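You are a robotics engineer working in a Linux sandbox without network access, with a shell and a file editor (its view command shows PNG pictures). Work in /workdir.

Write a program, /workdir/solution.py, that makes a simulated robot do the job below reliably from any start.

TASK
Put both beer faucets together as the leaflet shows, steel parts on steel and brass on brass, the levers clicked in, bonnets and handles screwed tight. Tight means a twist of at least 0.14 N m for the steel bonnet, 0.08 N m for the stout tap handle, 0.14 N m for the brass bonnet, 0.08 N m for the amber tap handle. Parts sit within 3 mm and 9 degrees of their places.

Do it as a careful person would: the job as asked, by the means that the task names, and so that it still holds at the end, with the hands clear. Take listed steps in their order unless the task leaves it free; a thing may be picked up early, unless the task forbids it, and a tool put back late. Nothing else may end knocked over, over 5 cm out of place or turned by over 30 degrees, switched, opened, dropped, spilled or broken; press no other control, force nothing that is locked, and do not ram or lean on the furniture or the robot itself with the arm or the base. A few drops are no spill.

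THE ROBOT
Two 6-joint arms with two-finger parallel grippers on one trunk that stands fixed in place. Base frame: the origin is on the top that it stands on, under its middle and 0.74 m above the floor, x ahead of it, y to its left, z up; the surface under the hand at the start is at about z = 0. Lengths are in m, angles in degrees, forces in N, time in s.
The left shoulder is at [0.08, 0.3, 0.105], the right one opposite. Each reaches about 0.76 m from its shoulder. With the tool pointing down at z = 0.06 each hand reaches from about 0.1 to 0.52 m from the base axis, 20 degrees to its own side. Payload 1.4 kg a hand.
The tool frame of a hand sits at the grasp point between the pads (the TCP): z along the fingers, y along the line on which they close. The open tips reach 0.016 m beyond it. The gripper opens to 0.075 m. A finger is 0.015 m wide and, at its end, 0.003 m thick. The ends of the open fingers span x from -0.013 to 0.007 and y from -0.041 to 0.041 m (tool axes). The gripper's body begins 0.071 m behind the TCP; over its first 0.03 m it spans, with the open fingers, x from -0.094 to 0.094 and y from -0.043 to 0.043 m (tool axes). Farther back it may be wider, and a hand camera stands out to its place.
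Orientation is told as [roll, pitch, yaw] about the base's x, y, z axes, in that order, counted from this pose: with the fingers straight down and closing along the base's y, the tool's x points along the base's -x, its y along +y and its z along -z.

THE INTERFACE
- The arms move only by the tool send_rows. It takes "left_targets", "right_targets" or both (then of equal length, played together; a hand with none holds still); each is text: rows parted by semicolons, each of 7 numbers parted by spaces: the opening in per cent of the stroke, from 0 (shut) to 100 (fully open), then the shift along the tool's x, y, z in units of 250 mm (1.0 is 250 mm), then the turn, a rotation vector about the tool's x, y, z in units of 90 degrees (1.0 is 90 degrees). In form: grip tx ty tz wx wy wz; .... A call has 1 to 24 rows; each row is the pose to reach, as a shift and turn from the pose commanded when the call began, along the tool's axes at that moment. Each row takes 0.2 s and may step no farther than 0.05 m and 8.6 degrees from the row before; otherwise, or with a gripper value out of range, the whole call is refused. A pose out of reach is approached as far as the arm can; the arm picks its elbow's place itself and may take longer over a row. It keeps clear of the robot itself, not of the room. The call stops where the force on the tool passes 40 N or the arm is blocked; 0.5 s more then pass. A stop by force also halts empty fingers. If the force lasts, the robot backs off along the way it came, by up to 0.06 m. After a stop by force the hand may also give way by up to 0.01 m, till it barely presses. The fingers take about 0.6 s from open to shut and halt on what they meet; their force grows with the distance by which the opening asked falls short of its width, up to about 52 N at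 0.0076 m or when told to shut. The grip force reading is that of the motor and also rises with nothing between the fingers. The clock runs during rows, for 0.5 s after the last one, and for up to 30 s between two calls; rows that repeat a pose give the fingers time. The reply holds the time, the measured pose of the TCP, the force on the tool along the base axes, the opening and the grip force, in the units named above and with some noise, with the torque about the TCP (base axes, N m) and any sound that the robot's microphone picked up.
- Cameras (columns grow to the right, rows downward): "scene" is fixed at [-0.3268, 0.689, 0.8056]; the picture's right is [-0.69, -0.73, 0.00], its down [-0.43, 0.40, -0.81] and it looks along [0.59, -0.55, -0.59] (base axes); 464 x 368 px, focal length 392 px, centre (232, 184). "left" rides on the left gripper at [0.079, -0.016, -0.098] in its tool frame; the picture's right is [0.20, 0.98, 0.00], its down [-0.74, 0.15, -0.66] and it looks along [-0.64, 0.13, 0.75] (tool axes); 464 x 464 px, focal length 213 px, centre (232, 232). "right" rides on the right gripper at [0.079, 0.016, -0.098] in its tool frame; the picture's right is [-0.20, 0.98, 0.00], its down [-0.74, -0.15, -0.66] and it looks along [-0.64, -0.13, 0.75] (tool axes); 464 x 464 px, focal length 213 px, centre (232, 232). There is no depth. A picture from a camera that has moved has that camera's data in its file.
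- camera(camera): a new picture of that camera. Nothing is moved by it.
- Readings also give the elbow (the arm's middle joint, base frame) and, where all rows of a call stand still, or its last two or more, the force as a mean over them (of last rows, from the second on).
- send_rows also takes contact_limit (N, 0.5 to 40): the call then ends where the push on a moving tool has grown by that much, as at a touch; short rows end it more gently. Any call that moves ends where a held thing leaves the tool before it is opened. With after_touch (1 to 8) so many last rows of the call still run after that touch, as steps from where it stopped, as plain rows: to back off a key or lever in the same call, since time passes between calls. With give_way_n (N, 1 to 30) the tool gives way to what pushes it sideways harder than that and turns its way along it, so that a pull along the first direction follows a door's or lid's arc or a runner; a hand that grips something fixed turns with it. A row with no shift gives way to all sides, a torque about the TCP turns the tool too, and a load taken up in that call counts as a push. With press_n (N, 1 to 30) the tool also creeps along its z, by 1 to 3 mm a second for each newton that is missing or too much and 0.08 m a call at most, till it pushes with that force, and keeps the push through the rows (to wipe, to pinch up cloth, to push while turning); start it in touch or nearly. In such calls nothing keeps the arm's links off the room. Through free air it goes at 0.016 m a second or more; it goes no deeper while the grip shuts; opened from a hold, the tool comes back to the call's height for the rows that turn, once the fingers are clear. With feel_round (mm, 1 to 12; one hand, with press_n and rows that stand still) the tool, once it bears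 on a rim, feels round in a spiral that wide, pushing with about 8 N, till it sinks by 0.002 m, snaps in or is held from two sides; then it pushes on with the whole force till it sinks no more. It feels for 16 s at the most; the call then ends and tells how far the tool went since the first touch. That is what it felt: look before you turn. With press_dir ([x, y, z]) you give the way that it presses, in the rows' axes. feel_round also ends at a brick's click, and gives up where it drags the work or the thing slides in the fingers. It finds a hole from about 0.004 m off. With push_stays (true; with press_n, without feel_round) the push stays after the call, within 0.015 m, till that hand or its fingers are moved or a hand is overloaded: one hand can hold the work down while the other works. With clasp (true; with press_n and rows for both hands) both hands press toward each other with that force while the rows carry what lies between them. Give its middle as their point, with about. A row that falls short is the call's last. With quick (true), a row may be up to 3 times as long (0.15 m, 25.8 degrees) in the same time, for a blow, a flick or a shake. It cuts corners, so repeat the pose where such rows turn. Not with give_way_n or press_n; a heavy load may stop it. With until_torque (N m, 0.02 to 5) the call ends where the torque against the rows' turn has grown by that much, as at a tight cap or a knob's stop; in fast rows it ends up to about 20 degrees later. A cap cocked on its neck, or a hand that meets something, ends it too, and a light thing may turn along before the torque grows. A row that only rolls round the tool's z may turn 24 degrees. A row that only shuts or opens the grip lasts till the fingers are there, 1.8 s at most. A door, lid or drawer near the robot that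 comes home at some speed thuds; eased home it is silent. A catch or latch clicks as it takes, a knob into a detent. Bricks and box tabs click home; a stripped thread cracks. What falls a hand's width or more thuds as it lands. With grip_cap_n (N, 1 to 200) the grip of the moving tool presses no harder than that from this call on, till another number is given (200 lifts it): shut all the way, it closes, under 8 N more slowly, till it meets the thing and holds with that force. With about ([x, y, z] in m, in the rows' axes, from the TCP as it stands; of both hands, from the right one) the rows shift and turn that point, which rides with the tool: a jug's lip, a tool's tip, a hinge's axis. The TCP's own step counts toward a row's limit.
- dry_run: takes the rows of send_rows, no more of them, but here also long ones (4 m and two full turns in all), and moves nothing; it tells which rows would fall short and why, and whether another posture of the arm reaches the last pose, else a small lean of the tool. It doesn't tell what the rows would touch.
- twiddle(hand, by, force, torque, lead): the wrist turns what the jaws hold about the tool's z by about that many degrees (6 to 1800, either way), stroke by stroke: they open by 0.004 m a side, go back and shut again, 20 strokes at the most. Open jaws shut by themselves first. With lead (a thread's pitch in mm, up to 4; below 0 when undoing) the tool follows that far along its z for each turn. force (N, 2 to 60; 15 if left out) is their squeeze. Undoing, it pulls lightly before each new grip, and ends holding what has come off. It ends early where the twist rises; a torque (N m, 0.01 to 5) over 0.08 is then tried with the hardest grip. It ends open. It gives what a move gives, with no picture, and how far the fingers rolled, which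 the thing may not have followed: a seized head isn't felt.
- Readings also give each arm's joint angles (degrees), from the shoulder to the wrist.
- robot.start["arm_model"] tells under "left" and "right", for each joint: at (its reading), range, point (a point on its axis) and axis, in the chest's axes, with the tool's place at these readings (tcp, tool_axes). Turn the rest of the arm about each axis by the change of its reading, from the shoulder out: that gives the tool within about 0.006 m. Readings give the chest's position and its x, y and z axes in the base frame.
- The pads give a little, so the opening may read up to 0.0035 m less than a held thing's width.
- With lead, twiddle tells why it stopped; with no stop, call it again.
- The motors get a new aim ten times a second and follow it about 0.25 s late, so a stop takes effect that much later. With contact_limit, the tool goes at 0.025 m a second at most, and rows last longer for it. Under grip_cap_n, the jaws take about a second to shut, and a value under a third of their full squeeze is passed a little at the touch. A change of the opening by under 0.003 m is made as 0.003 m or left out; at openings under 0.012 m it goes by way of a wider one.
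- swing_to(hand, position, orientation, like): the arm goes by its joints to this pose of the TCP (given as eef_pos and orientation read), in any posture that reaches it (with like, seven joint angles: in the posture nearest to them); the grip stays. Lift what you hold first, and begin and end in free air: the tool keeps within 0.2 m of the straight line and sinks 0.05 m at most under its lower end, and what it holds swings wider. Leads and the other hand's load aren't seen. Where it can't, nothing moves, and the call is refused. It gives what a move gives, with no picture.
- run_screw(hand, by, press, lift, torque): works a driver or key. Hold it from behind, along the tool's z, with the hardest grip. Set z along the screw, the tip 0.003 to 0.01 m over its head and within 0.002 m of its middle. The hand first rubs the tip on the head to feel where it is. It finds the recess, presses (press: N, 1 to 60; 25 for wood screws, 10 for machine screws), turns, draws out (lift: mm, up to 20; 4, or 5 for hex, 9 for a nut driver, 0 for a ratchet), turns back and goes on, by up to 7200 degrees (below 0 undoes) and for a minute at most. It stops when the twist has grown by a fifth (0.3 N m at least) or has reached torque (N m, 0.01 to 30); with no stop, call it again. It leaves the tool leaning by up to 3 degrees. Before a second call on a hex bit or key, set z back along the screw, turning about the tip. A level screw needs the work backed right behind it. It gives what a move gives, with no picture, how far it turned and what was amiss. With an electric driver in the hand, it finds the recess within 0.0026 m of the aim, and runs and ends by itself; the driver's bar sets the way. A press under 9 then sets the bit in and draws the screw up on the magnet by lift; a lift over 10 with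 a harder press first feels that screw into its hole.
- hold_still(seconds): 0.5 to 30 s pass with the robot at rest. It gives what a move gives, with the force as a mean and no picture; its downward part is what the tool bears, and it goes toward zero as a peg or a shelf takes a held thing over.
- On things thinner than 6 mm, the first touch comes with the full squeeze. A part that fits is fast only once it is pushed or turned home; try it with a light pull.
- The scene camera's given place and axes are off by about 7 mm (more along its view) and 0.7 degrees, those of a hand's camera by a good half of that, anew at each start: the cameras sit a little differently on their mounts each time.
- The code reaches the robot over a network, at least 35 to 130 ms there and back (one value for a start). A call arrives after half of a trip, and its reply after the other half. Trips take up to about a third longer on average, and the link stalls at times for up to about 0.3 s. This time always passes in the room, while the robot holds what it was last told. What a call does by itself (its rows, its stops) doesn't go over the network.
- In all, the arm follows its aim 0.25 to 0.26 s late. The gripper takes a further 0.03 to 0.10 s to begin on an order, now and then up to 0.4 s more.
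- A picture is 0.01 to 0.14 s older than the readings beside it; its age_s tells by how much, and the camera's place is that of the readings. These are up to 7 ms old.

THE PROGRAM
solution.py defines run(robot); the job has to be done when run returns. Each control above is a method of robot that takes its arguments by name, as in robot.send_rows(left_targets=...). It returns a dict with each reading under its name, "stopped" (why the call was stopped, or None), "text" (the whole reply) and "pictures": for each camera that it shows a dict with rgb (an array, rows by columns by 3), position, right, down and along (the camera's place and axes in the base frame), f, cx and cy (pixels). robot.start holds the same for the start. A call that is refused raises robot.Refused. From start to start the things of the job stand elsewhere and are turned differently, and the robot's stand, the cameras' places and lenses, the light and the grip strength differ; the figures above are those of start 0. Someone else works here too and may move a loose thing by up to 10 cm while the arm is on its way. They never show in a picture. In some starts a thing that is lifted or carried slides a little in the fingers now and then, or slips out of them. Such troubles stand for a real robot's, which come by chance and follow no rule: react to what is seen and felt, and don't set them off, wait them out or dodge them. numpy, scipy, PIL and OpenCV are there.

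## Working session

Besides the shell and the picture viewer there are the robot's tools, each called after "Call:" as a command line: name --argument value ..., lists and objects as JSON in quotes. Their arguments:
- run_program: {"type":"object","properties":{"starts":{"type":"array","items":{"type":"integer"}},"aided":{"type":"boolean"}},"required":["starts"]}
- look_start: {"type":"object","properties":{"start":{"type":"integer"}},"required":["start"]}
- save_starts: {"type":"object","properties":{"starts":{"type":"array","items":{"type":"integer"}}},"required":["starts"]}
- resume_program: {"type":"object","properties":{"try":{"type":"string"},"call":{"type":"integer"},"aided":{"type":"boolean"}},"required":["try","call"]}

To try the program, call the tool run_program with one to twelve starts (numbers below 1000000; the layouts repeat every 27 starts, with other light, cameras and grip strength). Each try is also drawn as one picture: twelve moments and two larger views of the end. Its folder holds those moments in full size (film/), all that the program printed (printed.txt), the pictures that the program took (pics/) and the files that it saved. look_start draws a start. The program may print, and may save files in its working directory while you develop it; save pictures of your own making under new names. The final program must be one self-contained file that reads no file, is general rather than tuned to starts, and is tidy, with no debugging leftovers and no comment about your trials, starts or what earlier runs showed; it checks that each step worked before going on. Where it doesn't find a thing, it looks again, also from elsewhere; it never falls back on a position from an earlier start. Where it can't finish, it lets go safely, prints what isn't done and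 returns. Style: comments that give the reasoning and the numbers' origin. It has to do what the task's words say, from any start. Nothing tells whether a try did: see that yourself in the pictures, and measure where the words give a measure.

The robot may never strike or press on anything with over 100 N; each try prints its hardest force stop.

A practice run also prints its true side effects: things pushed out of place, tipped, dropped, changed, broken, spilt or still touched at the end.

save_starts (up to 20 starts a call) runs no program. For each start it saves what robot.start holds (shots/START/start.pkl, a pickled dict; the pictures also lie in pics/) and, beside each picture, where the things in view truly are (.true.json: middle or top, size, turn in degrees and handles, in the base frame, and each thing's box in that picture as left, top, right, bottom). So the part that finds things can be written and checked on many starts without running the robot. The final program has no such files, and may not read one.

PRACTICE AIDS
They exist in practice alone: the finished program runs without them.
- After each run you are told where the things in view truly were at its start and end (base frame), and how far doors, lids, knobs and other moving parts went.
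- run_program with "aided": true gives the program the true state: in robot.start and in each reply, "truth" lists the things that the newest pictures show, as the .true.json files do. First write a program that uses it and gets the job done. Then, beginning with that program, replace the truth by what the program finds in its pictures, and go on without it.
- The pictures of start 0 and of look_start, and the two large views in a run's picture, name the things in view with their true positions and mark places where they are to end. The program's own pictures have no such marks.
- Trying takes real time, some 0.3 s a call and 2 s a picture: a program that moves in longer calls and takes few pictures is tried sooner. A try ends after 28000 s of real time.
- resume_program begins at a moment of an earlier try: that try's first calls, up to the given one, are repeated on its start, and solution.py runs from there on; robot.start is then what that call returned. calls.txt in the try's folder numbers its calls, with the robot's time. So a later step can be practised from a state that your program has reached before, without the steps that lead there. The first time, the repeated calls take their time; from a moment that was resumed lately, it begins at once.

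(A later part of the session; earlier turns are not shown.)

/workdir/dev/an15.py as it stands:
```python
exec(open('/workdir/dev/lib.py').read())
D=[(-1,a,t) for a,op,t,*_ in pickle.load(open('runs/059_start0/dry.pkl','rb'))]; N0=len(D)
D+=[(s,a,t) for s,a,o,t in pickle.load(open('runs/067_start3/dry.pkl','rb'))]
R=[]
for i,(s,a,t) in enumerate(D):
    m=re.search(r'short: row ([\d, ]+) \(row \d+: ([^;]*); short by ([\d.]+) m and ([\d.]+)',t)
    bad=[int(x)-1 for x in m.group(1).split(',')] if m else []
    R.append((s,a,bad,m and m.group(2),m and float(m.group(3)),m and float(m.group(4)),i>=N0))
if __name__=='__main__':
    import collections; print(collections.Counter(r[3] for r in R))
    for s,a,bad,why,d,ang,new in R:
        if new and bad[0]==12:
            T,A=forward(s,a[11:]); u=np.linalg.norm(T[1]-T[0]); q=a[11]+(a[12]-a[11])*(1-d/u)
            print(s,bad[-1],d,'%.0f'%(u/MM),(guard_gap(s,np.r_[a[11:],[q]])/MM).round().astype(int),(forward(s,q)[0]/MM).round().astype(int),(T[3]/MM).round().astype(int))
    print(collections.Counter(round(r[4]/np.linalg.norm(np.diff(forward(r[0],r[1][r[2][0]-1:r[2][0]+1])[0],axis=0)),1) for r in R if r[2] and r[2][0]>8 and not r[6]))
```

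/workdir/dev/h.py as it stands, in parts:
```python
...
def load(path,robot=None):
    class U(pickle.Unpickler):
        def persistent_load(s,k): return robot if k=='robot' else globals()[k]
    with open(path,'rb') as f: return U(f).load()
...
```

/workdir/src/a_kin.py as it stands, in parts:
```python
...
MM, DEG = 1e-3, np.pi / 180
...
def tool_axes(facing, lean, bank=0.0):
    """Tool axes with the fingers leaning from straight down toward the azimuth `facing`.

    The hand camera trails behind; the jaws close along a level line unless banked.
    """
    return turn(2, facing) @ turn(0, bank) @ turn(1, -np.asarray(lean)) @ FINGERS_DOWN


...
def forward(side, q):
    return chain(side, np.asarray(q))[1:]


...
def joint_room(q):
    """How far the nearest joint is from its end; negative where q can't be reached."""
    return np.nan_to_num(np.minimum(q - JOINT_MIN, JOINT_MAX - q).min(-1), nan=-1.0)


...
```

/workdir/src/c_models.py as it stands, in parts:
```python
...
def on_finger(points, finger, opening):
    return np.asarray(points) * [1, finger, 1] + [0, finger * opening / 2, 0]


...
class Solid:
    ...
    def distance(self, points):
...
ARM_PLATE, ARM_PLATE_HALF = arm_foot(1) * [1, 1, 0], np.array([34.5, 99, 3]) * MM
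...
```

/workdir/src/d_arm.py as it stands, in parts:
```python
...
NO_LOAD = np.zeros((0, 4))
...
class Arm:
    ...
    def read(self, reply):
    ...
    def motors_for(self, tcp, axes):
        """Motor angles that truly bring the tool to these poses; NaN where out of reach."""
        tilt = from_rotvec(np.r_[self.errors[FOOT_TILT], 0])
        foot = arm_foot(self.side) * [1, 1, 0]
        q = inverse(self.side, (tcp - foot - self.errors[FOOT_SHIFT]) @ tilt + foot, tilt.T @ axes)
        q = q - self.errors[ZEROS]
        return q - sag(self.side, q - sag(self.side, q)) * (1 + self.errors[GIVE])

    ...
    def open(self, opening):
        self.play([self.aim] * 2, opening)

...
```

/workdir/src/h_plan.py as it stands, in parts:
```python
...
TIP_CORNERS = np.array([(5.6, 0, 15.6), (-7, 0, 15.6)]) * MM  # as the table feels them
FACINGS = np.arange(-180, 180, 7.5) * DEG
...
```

View /workdir/tmp/m.png

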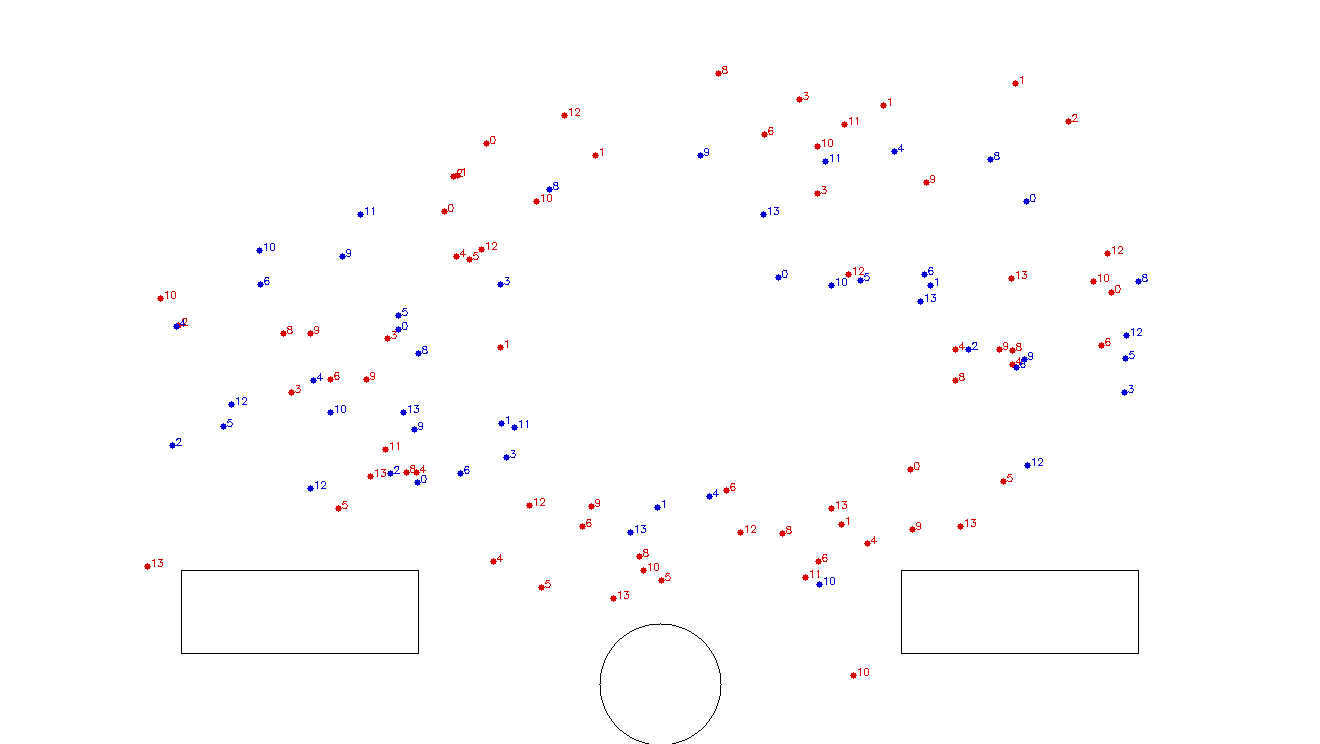

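```bash
cd /workdir
python3 dev/an16.py cur; ls runs/064_start3/*.pkl | grep -v "hold\|over"; ls runs/066_start3 runs/067_start3; cat runs/067_start3/log.txt | head -150
```

```text
1468 486 611
cur 1717 [  2.  71.  38. 135.  19.  -1.] [[93.0, -20.0, -111.0, 55.0], [-53.0, -1.0, -68.0, 109.0], [-1.0, 40.0, -11.0, 53.0], [2.0, 19.0, -50.0, 52.0], [-2.0, -3.0, 9.0, 53.0]] eq pct [-13.2  -5.    0.4   5.2   9.3] ok [-19.5  -8.8  -3.7] [ 22  45  23  32  45  31  76 104  29   0  46   8  21   4]
cur 1731 [  1.  69.  36. 133.  17.  -1.] [[93.0, -19.0, -111.0, 57.0], [-52.0, -1.0, -68.0, 111.0], [1.0, 3.0, 17.0, 49.0], [2.0, 18.0, -49.0, 55.0], [-2.0, -0.0, 7.0, 54.0]] eq pct [-13.1  -5.    0.4   5.2   9.5] ok [-18.6  -8.8  -4.1] [ 22  46  31  40  53  29  55 102  29   1  45   8  21   4]
runs/064_start3/ck0.pkl
runs/064_start3/ck1.pkl
runs/064_start3/ck2.pkl
runs/064_start3/ck3.pkl
runs/064_start3/ck4.pkl
runs/064_start3/ck5.pkl
runs/064_start3/mis1005.pkl
runs/064_start3/mis1285.pkl
runs/064_start3/mis1560.pkl
runs/064_start3/mis1833.pkl
runs/064_start3/mis2102.pkl
runs/064_start3/mis2381.pkl
runs/064_start3/mis2582.pkl
runs/064_start3/mis2783.pkl
runs/064_start3/mis2980.pkl
runs/064_start3/mis459.pkl
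runs/064_start3/mis535.pkl
runs/064_start3/mis550.pkl
runs/064_start3/mis779.pkl
runs/066_start3:
0816_hold.pkl
0816_hold.png
0821_over.pkl
0821_over.png
0831_done.png
1008_hold.pkl
1008_hold.png
1212_hold.pkl
1212_hold.png
1263_hold.pkl
1263_hold.png
1476_hold.pkl
1476_hold.png
1527_hold.pkl
1527_hold.png
1735_hold.pkl
1735_hold.png
1801_hold.pkl
1801_hold.png
2001_hold.pkl
2001_hold.png
2206_hold.pkl
2206_hold.png
2418_hold.pkl
2418_hold.png
2485_hold.pkl
2485_hold.png
2688_hold.pkl
2688_hold.png
2737_hold.pkl
2737_hold.png
2961_hold.pkl
2961_hold.png
3014_hold.pkl
3014_hold.png
3241_hold.pkl
3241_hold.png
3293_hold.pkl
3293_hold.png
calls.txt
ck5.pkl
film
film.png
log.txt
mis1011.pkl
mis1297.pkl
mis1554.pkl
mis1828.pkl
mis2031.pkl
mis2233.pkl
mis2512.pkl
mis2785.pkl
mis3059.pkl
mis3338.pkl
mis486.pkl
mis493.pkl
mis535.pkl
mis569.pkl
mis607.pkl
pics
printed.txt
solution.py

runs/067_start3:
calls.txt
dry.pkl
film
film.png
log.txt
pics
printed.txt
solution.py
refit first cup [ 0.1   1.07 -0.38] [0.67 0.66]
left 84
-10 -24 f-30 g-11 c11 [74 60 41 68 66 47] ('13, 14, 15, 16', "the arm would meet the robot's body; short by 0.022 m and 0.0 degrees;")
-16 -24 f0 g4 c-1 [73 44 74 43 68 77] ('13, 14, 15, 16', "the arm would meet the robot's body; short by 0.029 m and 0.0 degrees;")
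-16 -24 f-15 g-3 c8 [72 54 55 58 64 60] ('13, 14, 15, 16', "the arm would meet the robot's body; short by 0.022 m and 0.0 degrees;")
-4 -14 f-7 g-12 c8 [77 51 55 61 82 73] ('13, 14, 15, 16', "the arm would meet the robot's body; short by 0.025 m and 0.0 degrees;")
-22 -24 f30 g10 c-2 [ 75  32  97  21  75 108] ('10, 11, 12, 13, 14, 15, 16', "the arm would meet the robot's body; short by 0.001 m and 4.0 degrees;")
14 -24 f7 g-11 c4 [ 85  35  85  37 106  96] ('13, 14, 15, 16', "the arm would meet the robot's body; short by 0.027 m and 0.0 degrees;")
-4 -24 f7 g-0 c-1 [78 36 84 35 85 89] ('13, 14, 15, 16', "the arm would meet the robot's body; short by 0.029 m and 1.0 degrees;")
-16 -14 f15 g7 c-0 [75 45 70 51 74 93] ('13, 14, 15, 16', "the arm would meet the robot's body; short by 0.028 m and 0.0 degrees;")
-10 -24 f30 g3 c-0 [ 80  32  93  28  89 111] ('11, 12, 13, 14, 15, 16', "the arm would meet the robot's body; short by 0.002 m and 5.0 degrees;")
14 -24 f15 g-10 c3 [ 87  36  83  40 109 105] ('13, 14, 15, 16', "the arm would meet the robot's body; short by 0.03 m and 1.0 degrees; ")
-4 -14 f0 g-9 c6 [78 48 61 58 83 81] ('13, 14, 15, 16', "the arm would meet the robot's body; short by 0.027 m and 0.0 degrees;")
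-22 -14 f15 g11 c-1 [73 46 69 50 68 91] ('11, 12, 13, 14, 15, 16', "the arm would meet the robot's body; short by 0.002 m and 4.0 degrees;")
2 -24 f7 g-4 c4 [80 35 85 35 92 92] ('13, 14, 15, 16', "the arm would meet the robot's body; short by 0.03 m and 1.0 degrees; ")
32 24 f172 g-12 c9 [  76   45   69   57   52 -112] ('13, 14, 15, 16', "the arm would meet the robot's body; short by 0.021 m and 0.0 degrees;")
-22 -14 f7 g6 c6 [72 51 60 58 66 82] ('13, 14, 15, 16', "the arm would meet the robot's body; short by 0.027 m and 0.0 degrees;")
2 -14 f7 g-9 c4 [81 45 66 55 92 91] ('13, 14, 15, 16', "the arm would meet the robot's body; short by 0.03 m and 0.0 degrees; ")
14 -24 f-7 g-14 c8 [83 34 86 33 98 80] ('13, 14, 15, 16', "the arm would meet the robot's body; short by 0.022 m and 0.0 degrees;")
-4 -24 f-22 g-9 c10 [75 48 64 51 73 58] ('13, 14, 15, 16', "the arm would meet the robot's body; short by 0.024 m and 0.0 degrees;")
-4 -24 f-30 g-12 c10 [75 52 55 57 70 50] ('13, 14, 15, 16', "the arm would meet the robot's body; short by 0.024 m and 0.0 degrees;")
-22 -24 f-7 g2 c4 [71 53 59 56 60 65] ('9, 13, 14, 15, 16', "the arm would meet the robot's body; short by 0.002 m and 4.0 degrees;")
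2 -24 f22 g-2 c1 [ 83  34  87  36  99 108] ('12, 13, 14, 15, 16', "the arm would meet the robot's body; short by 0.002 m and 4.0 degrees;")
-10 -24 f7 g3 c-1 [76 38 83 35 78 87] ('13, 14, 15, 16', "the arm would meet the robot's body; short by 0.029 m and 2.0 degrees;")
38 24 f-172 g-12 c4 [ 76  39  81  41  50 -95] ('13, 14, 15, 16', "the arm would meet the robot's body; short by 0.023 m and 0.0 degrees;")
-10 -24 f-7 g-2 c8 [74 44 71 45 72 71] ('13, 14, 15, 16', "the arm would meet the robot's body; short by 0.022 m and 0.0 degrees;")
-4 -24 f-15 g-7 c10 [76 44 71 45 75 66] ('13, 14, 15, 16', "the arm would meet the robot's body; short by 0.022 m and 0.0 degrees;")
38 -24 f-105 g-13 c3 [ 74  43  74  35  54 -10] ('6, 7, 8, 9, 13, 14, 15, 16', "the arm would meet the robot's body; short by 0.002 m and 7.0 degrees;")
8 -14 f7 g-13 c5 [83 44 65 56 98 94] ('13, 14, 15, 16', "the arm would meet the robot's body; short by 0.029 m and 0.0 degrees;")
38 24 f-165 g-15 c-2 [ 77  35  88  31  53 -85] ('13, 14, 15, 16', "the arm would meet the robot's body; short by 0.027 m and 0.0 degrees;")
-4 -24 f30 g-1 c-1 [ 82  33  90  32  95 114] ('11, 12, 13, 14, 15, 16', "the arm would meet the robot's body; short by 0.002 m and 4.0 degrees;")
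2 -24 f0 g-6 c5 [79 36 83 36 88 84] ('13, 14, 15, 16', "the arm would meet the robot's body; short by 0.029 m and 0.0 degrees;")
-16 -24 f-22 g-7 c6 [72 61 41 69 63 52] ('13, 14, 15, 16', "the arm would meet the robot's body; short by 0.022 m and 0.0 degrees;")
8 -24 f0 g-9 c6 [82 35 85 35 95 86] ('13, 14, 15, 16', "the arm would meet the robot's body; short by 0.022 m and 0.0 degrees;")
-10 -14 f0 g-5 c6 [76 51 57 60 77 79] ('13, 14, 15, 16', "the arm would meet the robot's body; short by 0.027 m and 0.0 degrees;")
-28 -14 f7 g9 c1 [71 54 57 61 60 80] ('11, 13, 14, 15, 16', "the arm would meet the robot's body; short by 0.003 m and 4.0 degrees;")
38 -24 f-98 g-14 c8 [74 39 81 27 58 -2] ('13, 14, 15, 16', "the arm would meet the robot's body; short by 0.024 m and 0.0 degrees;")
-16 -14 f0 g-2 c7 [74 54 53 63 71 77] ('13, 14, 15, 16', "the arm would meet the robot's body; short by 0.026 m and 0.0 degrees;")
8 -24 f-7 g-11 c8 [80 36 83 35 91 78] ('13, 14, 15, 16', "the arm would meet the robot's body; short by 0.022 m and 0.0 degrees;")
8 -14 f15 g-10 c-0 [ 84  44  66  57 100 102] ('13, 14, 15, 16', "the arm would meet the robot's body; short by 0.03 m and 0.0 degrees; ")
-16 -14 f7 g2 c5 [74 49 62 56 72 85] ('13, 14, 15, 16', "the arm would meet the robot's body; short by 0.028 m and 0.0 degrees;")
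8 -24 f22 g-5 c1 [ 86  35  84  39 105 110] ('12, 13, 14, 15, 16', "the arm would meet the robot's body; short by 0.002 m and 4.0 degrees;")
-22 -24 f-15 g-2 c1 [71 61 44 67 59 57] ('13, 14, 15, 16', "the arm would meet the robot's body; short by 0.022 m and 0.0 degrees;")
-28 -14 f0 g4 c8 [71 63 41 73 59 71] ('13, 14, 15, 16', "the arm would meet the robot's body; short by 0.025 m and 0.0 degrees;")
2 -24 f-15 g-9 c10 [77 40 76 40 81 68] ('13, 14, 15, 16', "the arm would meet the robot's body; short by 0.024 m and 0.0 degrees;")
-10 -24 f0 g2 c6 [75 41 78 40 74 79] ('13, 14, 15, 16', "the arm would meet the robot's body; short by 0.03 m and 0.0 degrees; ")
-10 -24 f-22 g-8 c11 [74 54 54 59 67 55] ('13, 14, 15, 16', "the arm would meet the robot's body; short by 0.022 m and 0.0 degrees;")
2 -24 f-38 g-15 c9 [76 50 59 53 73 45] ('13, 14, 15, 16', "the arm would meet the robot's body; short by 0.024 m and 0.0 degrees;")
-28 -24 f-7 g4 c1 [70 59 50 63 54 62] ('8, 9, 10, 11, 12, 13, 14, 15, 16', "the arm would meet the robot's body; short by 0.002 m and 6.0 degrees;")
-4 -14 f7 g-5 c4 [78 45 65 55 85 89] ('13, 14, 15, 16', "the arm would meet the robot's body; short by 0.03 m and 0.0 degrees; ")
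-10 -24 f-15 g-5 c10 [74 49 64 51 69 63] ('13, 14, 15, 16', "the arm would meet the robot's body; short by 0.022 m and 0.0 degrees;")
-10 -24 f22 g6 c1 [ 78  33  91  30  85 103] ('12, 13, 14, 15, 16', "the arm would meet the robot's body; short by 0.003 m and 6.0 degrees;")
2 -24 f-7 g-7 c8 [78 38 80 37 85 76] ('13, 14, 15, 16', "the arm would meet the robot's body; short by 0.024 m and 0.0 degrees;")
-4 -24 f-7 g-4 c8 [76 41 76 41 78 73] ('13, 14, 15, 16', "the arm would meet the robot's body; short by 0.022 m and 0.0 degrees;")
14 -14 f15 g-14 c-2 [ 86  45  63  60 107 104] ('13, 14, 15, 16', "the arm would meet the robot's body; short by 0.028 m and 0.0 degrees;")
14 -24 f22 g-9 c2 [ 88  37  80  44 112 113] ('13, 14, 15, 16', "the arm would meet the robot's body; short by 0.029 m and 3.0 degrees;")
38 14 f-172 g-15 c8 [ 76  48  61  61  51 -95] ('13, 14, 15, 16', "the arm would meet the robot's body; short by 0.02 m and 0.0 degrees; ")
8 -24 f-15 g-12 c10 [79 37 81 36 88 70] ('13, 14, 15, 16', "the arm would meet the robot's body; short by 0.022 m and 0.0 degrees;")
8 -24 f15 g-6 c3 [ 84  35  85  37 102 102] ('13, 14, 15, 16', "the arm would meet the robot's body; short by 0.03 m and 1.0 degrees; ")
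-4 -24 f15 g1 c2 [79 35 87 33 88 97] ('12, 13, 14, 15, 16', "the arm would meet the robot's body; short by 0.002 m and 3.0 degrees;")
-16 -24 f-7 g0 c5 [73 48 66 50 66 68] ('13, 14, 15, 16', "the arm would meet the robot's body; short by 0.021 m and 0.0 degrees;")
-16 -24 f30 g6 c0 [ 78  32  96  24  82 110] ('11, 12, 13, 14, 15, 16', "the arm would meet the robot's body; short by 0.002 m and 6.0 degrees;")
2 -24 f-22 g-11 c9 [77 43 71 44 78 60] ('13, 14, 15, 16', "the arm would meet the robot's body; short by 0.024 m and 0.0 degrees;")
-10 -14 f15 g3 c-2 [77 44 70 51 81 95] ('13, 14, 15, 16', "the arm would meet the robot's body; short by 0.03 m and 0.0 degrees; ")
38 24 f-180 g-10 c8 [  75   43   72   52   47 -106] ('13, 14, 15, 16', "the arm would meet the robot's body; short by 0.02 m and 0.0 degrees; ")
-4 -14 f15 g-1 c-3 [79 43 69 53 87 97] ('13, 14, 15, 16', "the arm would meet the robot's body; short by 0.029 m and 2.0 degrees;")
2 -14 f15 g-5 c-2 [81 43 68 54 94 99] ('13, 14, 15, 16', "the arm would meet the robot's body; short by 0.03 m and 2.0 degrees; ")
-16 -24 f7 g7 c-1 [74 40 81 37 71 85] ('12, 13, 14, 15, 16', "the arm would meet the robot's body; short by 0.002 m and 4.0 degrees;")
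-4 -24 f0 g-2 c5 [77 38 81 37 81 81] ('13, 14, 15, 16', "the arm would meet the robot's body; short by 0.03 m and 0.0 degrees; ")
refit first cup [-0.67  0.72 -0.8 ] [0.64 0.57]
right 67
-10 -14 f22 g-1 c-2 [ 57  -9 142  63  94  35] ('13, 14, 15, 16', "the arm would meet the robot's body; short by 0.012 m and 0.0 degrees;")
-22 -14 f-22 g-15 c5 [ 26  -4 144  66  81  48] ('6, 7, 8, 9, 10, 11, 12, 13, 14, 15, 16', "the arm would meet the robot's body; short by 0.005 m and 11.0 degrees")
-16 0 f7 g-5 c7 [ 35 -13 145  62  81  25] ('13, 14, 15, 16', "the arm would meet the robot's body; short by 0.016 m and 0.0 degrees;")
2 -24 f22 g-13 c1 [ 73 -10 143  65 105  51] ('13, 14, 15, 16', "the arm would meet the robot's body; short by 0.016 m and 0.0 degrees;")
-22 0 f0 g-7 c3 [ 28  -7 144  63  78  25] ('7, 8, 9, 10, 11, 12, 13, 14, 15, 16', "the arm would meet the robot's body; short by 0.003 m and 4.0 degrees;")
2 -14 f15 g-12 c2 [ 63 -20 146  62  99  47] ('7, 8, 9, 10, 11, 12, 13, 14, 15, 16', "the arm would meet the robot's body; short by 0.004 m and 6.0 degrees;")
-16 -24 f45 g1 c-1 [ 72   2 137  66 101  32] ('13, 14, 15, 16', "the arm would meet the robot's body; short by 0.017 m and 0.0 degrees;")
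8 -14 f38 g-14 c-2 [ 76 -28 150  60 105  37] ('7, 8, 9, 10, 11, 12, 13, 14, 15, 16', "the arm would meet the robot's body; short by 0.004 m and 5.0 degrees;")
2 -14 f30 g-8 c-1 [ 69 -21 147  61 101  38] ('13, 14, 15, 16', "the arm would meet the robot's body; short by 0.011 m and 0.0 degrees;")
-10 0 f0 g-14 c7 [ 35 -21 149  61  83  33] ('5, 6, 7, 8, 9, 10, 11, 12, 13, 14, 15, 16', "the arm would meet the robot's body; short by 0.002 m and 4.0 degrees;")
-10 -24 f22 g-4 c-2 [ 64  -1 138  66  99  44] ('13, 14, 15, 16', "the arm would meet the robot's body; short by 0.015 m and 0.0 degrees;")
-22 -24 f45 g5 c-1 [ 69   8 135  68 100  31] ('13, 14, 15', "the arm would meet the robot's body; short by 0.017 m and 0.0 degrees;")
8 -14 f22 g-14 c1 [ 71 -25 148  62 104  47] ('7, 8, 9, 10, 11, 12, 13, 14, 15, 16', "the arm would meet the robot's body; short by 0.005 m and 8.0 degrees;")
-10 -24 f52 g-7 c-2 [ 80  -4 141  64 105  31] ('13, 14, 15, 16', "the arm would meet the robot's body; short by 0.02 m and 0.0 degrees; ")
-28 -14 f68 g-8 c-0 [ 74   8 135  67  98  11] ('13, 14, 15, 16', "the arm would meet the robot's body; short by 0.025 m and 0.0 degrees;")
-10 -24 f30 g-3 c-1 [ 68  -2 139  66 101  41] ('13, 14, 15, 16', "the arm would meet the robot's body; short by 0.011 m and 0.0 degrees;")
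2 -24 f45 g-11 c-3 [ 84 -14 145  62 109  39] ('13, 14, 15, 16', "the arm would meet the robot's body; short by 0.018 m and 0.0 degrees;")
-28 -14 f-22 g-14 c-2 [ 21   1 142  66  79  43] ('6, 7, 8, 9, 10, 11, 12, 13, 14, 15, 16', "the arm would meet the robot's body; short by 0.005 m and 10.0 degrees")
-10 -14 f30 g0 c1 [ 61  -9 142  63  95  31] ('13, 14, 15, 16', "the arm would meet the robot's body; short by 0.01 m and 0.0 degrees; ")
-10 -14 f-15 g-14 c3 [ 39 -12 145  65  89  54] ('6, 7, 8, 9, 10, 11, 12, 13, 14, 15, 16', "the arm would meet the robot's body; short by 0.005 m and 9.0 degrees;")
2 -14 f22 g-10 c0 [ 66 -20 146  62 100  42] ('13, 14, 15, 16', "the arm would meet the robot's body; short by 0.013 m and 0.0 degrees;")
-10 -14 f38 g-2 c1 [ 64  -9 142  63  96  27] ('13, 14, 15, 16', "the arm would meet the robot's body; short by 0.013 m and 0.0 degrees;")
-22 -24 f38 g5 c-2 [ 65   8 134  69  98  33] ('13, 14, 15', "the arm would meet the robot's body; short by 0.013 m and 0.0 degrees;")
-16 0 f15 g0 c1 [ 39 -11 144  62  82  21] ('13, 14, 15', "the arm would meet the robot's body; short by 0.012 m and 0.0 degrees;")
8 -14 f30 g-12 c-0 [ 74 -26 149  61 104  42] ('7, 8, 9, 10, 11, 12, 13, 14, 15, 16', "the arm would meet the robot's body; short by 0.004 m and 6.0 degrees;")
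-4 -24 f45 g-7 c-3 [ 79  -9 143  63 106  36] ('13, 14, 15, 16', "the arm would meet the robot's body; short by 0.017 m and 0.0 degrees;")
2 -14 f38 g-10 c-1 [ 71 -22 147  60 101  33] ('13, 14, 15, 16', "the arm would meet the robot's body; short by 0.014 m and 0.0 degrees;")
2 -24 f38 g-12 c-2 [ 80 -12 144  63 108  43] ('13, 14, 15, 16', "the arm would meet the robot's body; short by 0.015 m and 0.0 degrees;")
-28 -14 f52 g1 c-0 [ 65   9 134  68  95  16] ('13, 14, 15, 16', "the arm would meet the robot's body; short by 0.021 m and 0.0 degrees;")
-16 -14 f-15 g-12 c5 [ 34  -8 143  65  85  49] ('6, 7, 8, 9, 10, 11, 12, 13, 14, 15, 16', "the arm would meet the robot's body; short by 0.004 m and 7.0 degrees;")
-4 -14 f7 g-10 c-1 [ 55 -15 144  63  95  47] ('13, 14, 15, 16', "the arm would meet the robot's body; short by 0.018 m and 0.0 degrees;")
-4 -24 f38 g-7 c-2 [ 76  -8 142  64 105  40] ('13, 14, 15, 16', "the arm would meet the robot's body; short by 0.014 m and 0.0 degrees;")
-22 0 f-7 g-13 c8 [ 24  -9 146  62  77  29] ('5, 6, 7, 8, 9, 10, 11, 12, 13, 14, 15, 16', "the arm would meet the robot's body; short by 0.002 m and 3.0 degrees;")
-22 -24 f-38 g-15 c3 [ 22   1 143  68  81  60] ('5, 6, 7, 8, 9, 10, 11, 12, 13, 14, 15, 16', "the arm would meet the robot's body; short by 0.004 m and 9.0 degrees;")
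-16 -24 f60 g-8 c-2 [ 81   0 139  65 104  26] ('13, 14, 15, 16', "the arm would meet the robot's body; short by 0.022 m and 0.0 degrees;")
-28 -24 f45 g8 c-2 [ 67  13 132  70  98  29] ('13, 14, 15', "the arm would meet the robot's body; short by 0.018 m and 0.0 degrees;")
-22 -24 f68 g-9 c-2 [ 82   5 137  66 104  22] ('13, 14, 15, 16', "the arm would meet the robot's body; short by 0.025 m and 0.0 degrees;")
-16 -24 f38 g1 c-1 [ 68   3 137  67 100  35] ('13, 14, 15, 16', "the arm would meet the robot's body; short by 0.013 m and 0.0 degrees;")
-10 -24 f45 g-3 c-2 [ 76  -3 140  65 104  34] ('13, 14, 15, 16', "the arm would meet the robot's body; short by 0.017 m and 0.0 degrees;")
-4 -24 f30 g-8 c-1 [ 72  -7 141  65 103  44] ('13, 14, 15, 16', "the arm would meet the robot's body; short by 0.011 m and 0.0 degrees;")
-4 -14 f15 g-8 c2 [ 58 -15 144  63  96  43] ('13, 14, 15, 16', "the arm would meet the robot's body; short by 0.014 m and 0.0 degrees;")
2 0 f15 g-13 c0 [ 49 -33 151  60  90  32] ('5, 6, 7, 8, 9, 10, 11, 12, 13, 14, 15, 16', "the arm would meet the robot's body; short by 0.003 m and 5.0 degrees;")
-10 -24 f38 g-3 c-2 [ 72  -2 139  65 102  38] ('13, 14, 15, 16', "the arm would meet the robot's body; short by 0.013 m and 0.0 degrees;")
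-4 -14 f22 g-6 c1 [ 61 -15 144  62  97  38] ('13, 14, 15, 16', "the arm would meet the robot's body; short by 0.011 m and 0.0 degrees;")
-28 -24 f60 g-0 c-1 [ 76  12 133  69 101  24] ('13, 14, 15, 16', "the arm would meet the robot's body; short by 0.023 m and 0.0 degrees;")
-28 -24 f75 g-10 c-2 [ 85  10 135  68 105  19] ('13, 14, 15, 16', "the arm would meet the robot's body; short by 0.028 m and 0.0 degrees;")
-28 -24 f68 g-5 c-2 [ 80  11 134  68 103  21] ('13, 14, 15, 16', "the arm would meet the robot's body; short by 0.026 m and 0.0 degrees;")
8 -24 f45 g-15 c-3 [ 89 -19 148  62 112  43] ('8, 9, 10, 11, 12, 13, 14, 15, 16', "the arm would meet the robot's body; short by 0.006 m and 8.0 degrees;")
-22 -24 f60 g-4 c-1 [ 78   6 136  67 103  25] ('13, 14, 15, 16', "the arm would meet the robot's body; short by 0.023 m and 0.0 degrees;")
-4 -14 f38 g-6 c-0 [ 67 -16 145  61  99  30] ('13, 14, 15, 16', "the arm would meet the robot's body; short by 0.013 m and 0.0 degrees;")
2 -24 f30 g-12 c-1 [ 77 -11 143  64 106  47] ('13, 14, 15, 16', "the arm would meet the robot's body; short by 0.015 m and 0.0 degrees;")
-22 -24 f52 g0 c-1 [ 74   7 135  68 101  28] ('13, 14, 15, 16', "the arm would meet the robot's body; short by 0.02 m and 0.0 degrees; ")
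2 -14 f7 g-15 c4 [ 60 -19 146  63  99  52] ('7, 8, 9, 10, 11, 12, 13, 14, 15, 16', "the arm would meet the robot's body; short by 0.006 m and 10.0 degrees")
-4 -24 f15 g-10 c2 [ 65  -5 140  66 101  51] ('13, 14, 15, 16', "the arm would meet the robot's body; short by 0.017 m and 0.0 degrees;")
-4 -14 f30 g-4 c-0 [ 64 -15 144  62  98  34] ('13, 14, 15, 16', "the arm would meet the robot's body; short by 0.011 m and 0.0 degrees;")
-10 0 f7 g-9 c6 [ 38 -20 148  61  84  29] ('6, 7, 8, 9, 10, 11, 12, 13, 14, 15, 16', "the arm would meet the robot's body; short by 0.003 m and 6.0 degrees;")
2 -24 f15 g-14 c2 [ 70  -9 142  66 104  55] ('13, 14, 15, 16', "the arm would meet the robot's body; short by 0.016 m and 0.0 degrees;")
-4 0 f15 g-8 c3 [ 44 -26 149  60  87  28] ('6, 7, 8, 9, 10, 11, 12, 13, 14, 15, 16', "the arm would meet the robot's body; short by 0.004 m and 6.0 degrees;")
-22 -14 f52 g-3 c0 [ 67   3 137  66  96  17] ('13, 14, 15, 16', "the arm would meet the robot's body; short by 0.02 m and 0.0 degrees; ")
-16 0 f0 g-11 c8 [ 31 -14 147  62  80  29] ('6, 7, 8, 9, 10, 11, 12, 13, 14, 15, 16', "the arm would meet the robot's body; short by 0.004 m and 7.0 degrees;")
-28 0 f-7 g-10 c5 [ 22  -2 144  63  75  25] ('7, 8, 9, 10, 11, 12, 13, 14, 15, 16', "the arm would meet the robot's body; short by 0.005 m and 8.0 degrees;")
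-16 -14 f45 g-2 c1 [ 65  -3 139  64  96  22] ('13, 14, 15, 16', "the arm would meet the robot's body; short by 0.017 m and 0.0 degrees;")
-4 -24 f52 g-11 c-3 [ 83 -10 144  62 107  33] ('13, 14, 15, 16', "the arm would meet the robot's body; short by 0.02 m and 0.0 degrees; ")
-4 -24 f22 g-9 c0 [ 68  -6 141  65 102  48] ('13, 14, 15, 16', "the arm would meet the robot's body; short by 0.015 m and 0.0 degrees;")
-16 -24 f52 g-4 c-2 [ 76   1 138  66 103  29] ('13, 14, 15, 16', "the arm would meet the robot's body; short by 0.02 m and 0.0 degrees; ")
-10 0 f15 g-4 c2 [ 41 -18 147  61  84  24] ('13, 14, 15, 16', "the arm would meet the robot's body; short by 0.011 m and 0.0 degrees;")
-4 0 f7 g-13 c4 [ 42 -27 150  60  86  33] ('5, 6, 7, 8, 9, 10, 11, 12, 13, 14, 15, 16', "the arm would meet the robot's body; short by 0.002 m and 4.0 degrees;")
```

```bash
cd /workdir; cat > tmp/a.py <<'EOF'
import sys; exec(open('/workdir/dev/lib.py').read())
def gg(side,q,op,detail=False):
    tcp,axes=forward(side,q); o=op/2/MM
    balls=np.array([(93,-20*side,-111,55),(-53,0,-68,109),(2,19+o,-50,52),(2,-19-o,-50,52),(-2,o-3,9,53),(-2,3-o,9,53)])*MM
    at=tcp[...,None,:]+balls[:,:3]@axes.swapaxes(-1,-2); at[...,1]=abs(at[...,1]); at-=ARM_PLATE
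    plate=np.linalg.norm(at-np.clip(at,(0.002,-0.071,0.038),(0.002,0.071,0.038)),axis=-1)
    post=np.linalg.norm(at-np.clip(at,0,(0,0,0.135)),axis=-1)-0.019
    g=np.minimum(plate,post)-balls[:,3]
    return g if detail else g.min(-1)
job,n,truth=load('runs/064_start3/mis459.pkl'); part=next(p for p in job.scene.parts if p.name=='first cup'); room=job.room
print(part.foot)
if part.foot is None:
    job,n,truth=load('runs/064_start3/ck4.pkl'); part=next(p for p in job.scene.parts if p.name=='first cup'); room=job.room
print(part.foot/MM)
for arm in room.arms.values():
    out=[]; w=22.6*MM
    for lean in range(-34,46,6):
      for bank in range(-24,25,8):
        for dx in (-4.5,0,4.5):
            axes=tool_axes(FACINGS,lean*DEG,bank*DEG)
            tips=np.concatenate([on_finger(TIP_CORNERS,f,w) for f in(-1,1)])
            mid=TIP_CORNERS.mean(0)+[dx*MM,0,0]; tcps=part.foot-axes@mid
            low=(tcps[:,None]+tips@axes.swapaxes(1,2))[...,2].min(1); tcps[:,2]+=part.foot[2]+1*MM-low
            q=arm.motors_for(tcps,axes); jr=joint_room(q)
            for k in np.flatnonzero(jr>2*DEG):
                g=gg(arm.side,q[k],w,True)
                if g.min()<-14*MM: continue
                P,R=room.balls(arm,q[k],w,NO_LOAD)
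                c=min((room.distance(P[4:],[part.name])-R[4:]).min(),(P[4:,2]-R[4:]+5*MM*(R[4:]<5*MM)).min())
                if c>-1*MM: out.append((g.min(),g,c,lean,bank,dx,FACINGS[k],q[k]))
    print(arm.name,len(out))
    for gm,g,c,lean,bank,dx,f,q in sorted(out,key=lambda o:-o[0])[:10]:
        print((g/MM).round().astype(int),'c %.1f lean %d bank %d dx %.0f facing %.0f'%(c/MM,lean,bank,dx,f/DEG),(q/DEG).round().astype(int),(forward(arm.side,q)[0]/MM).round())
EOF
python3 tmp/a.py
```

```text
[ 0.1  -0.22  0.  ]
[ 103.87 -219.36    0.62]
left 715
[13 29 40 32  5  4] c 4.8 lean -28 bank -8 dx 4 facing 7 [71 64 38 76 61 79] [ 117. -219.   29.]
[ 6 26 36 27  5  4] c 0.8 lean -22 bank -8 dx 4 facing 7 [72 60 43 73 67 82] [ 116. -219.   29.]
[12 28 37 37  4  5] c -0.2 lean -28 bank -8 dx 4 facing 15 [71 55 55 63 62 88] [ 117. -218.   29.]
[24 26 38 32  5  4] c 0.7 lean -22 bank -16 dx 4 facing 7 [72 50 63 55 66 82] [ 116. -218.   30.]
[19 23 33 28  4  3] c 6.9 lean -16 bank -16 dx 4 facing 7 [74 47 66 53 72 84] [ 115. -218.   30.]
[16 19 29 23  4  3] c 6.5 lean -10 bank -16 dx 4 facing 7 [76 45 68 52 78 86] [ 114. -218.   30.]
[ 4 14 21 20  3  4] c 0.3 lean -4 bank -16 dx 4 facing 15 [79 41 73 49 87 97] [ 112. -217.   30.]
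[14 15 25 18  4  3] c 5.8 lean -4 bank -16 dx 4 facing 7 [78 44 69 51 85 89] [ 113. -218.   30.]
[ 6 22 34 18  5  3] c 0.3 lean -16 bank -8 dx 4 facing 0 [74 66 29 81 73 76] [ 115. -220.   29.]
[ 5 18 30 14  5  3] c -0.8 lean -10 bank -8 dx 4 facing 0 [76 61 37 76 79 79] [ 114. -220.   29.]
right 897
[13 16 24 22  6  6] c 0.8 lean -16 bank 0 dx 4 facing 15 [ 37 -10 144  61  83  20] [ 111. -215.   19.]
[11 12 19 16  6  6] c 0.3 lean -10 bank 0 dx 4 facing 15 [ 40 -17 147  59  84  23] [ 110. -215.   19.]
[12  7 14 10  5  5] c 0.3 lean -4 bank 0 dx 4 facing 15 [ 43 -24 149  58  87  26] [ 109. -215.   18.]
[20 16 26 17  6  5] c 7.4 lean -16 bank 0 dx 4 facing 7 [ 34 -11 145  61  82  24] [ 112. -216.   19.]
[19 12 22 12  6  5] c 7.4 lean -10 bank 0 dx 4 facing 7 [ 36 -18 147  59  84  27] [ 110. -216.   19.]
[22  6 17  6  6  5] c 7.3 lean -4 bank 0 dx 4 facing 7 [ 40 -25 150  59  86  31] [ 109. -216.   18.]
[ 8 20 31 13  6  4] c 0.4 lean -22 bank 8 dx 4 facing 0 [ 21  -8 146  61  74  15] [ 114. -219.   21.]
[12 24 35 18  6  4] c 5.7 lean -28 bank 8 dx 4 facing 0 [ 20   0 143  62  73  13] [ 115. -219.   21.]
[18 27 39 23  6  4] c 2.1 lean -34 bank 8 dx 4 facing 0 [ 19   7 140  64  72  10] [ 115. -219.   20.]
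[28 20 33 17  7  4] c -0.2 lean -22 bank 0 dx 4 facing 0 [ 27  -6 144  62  79  24] [ 113. -217.   19.]
```

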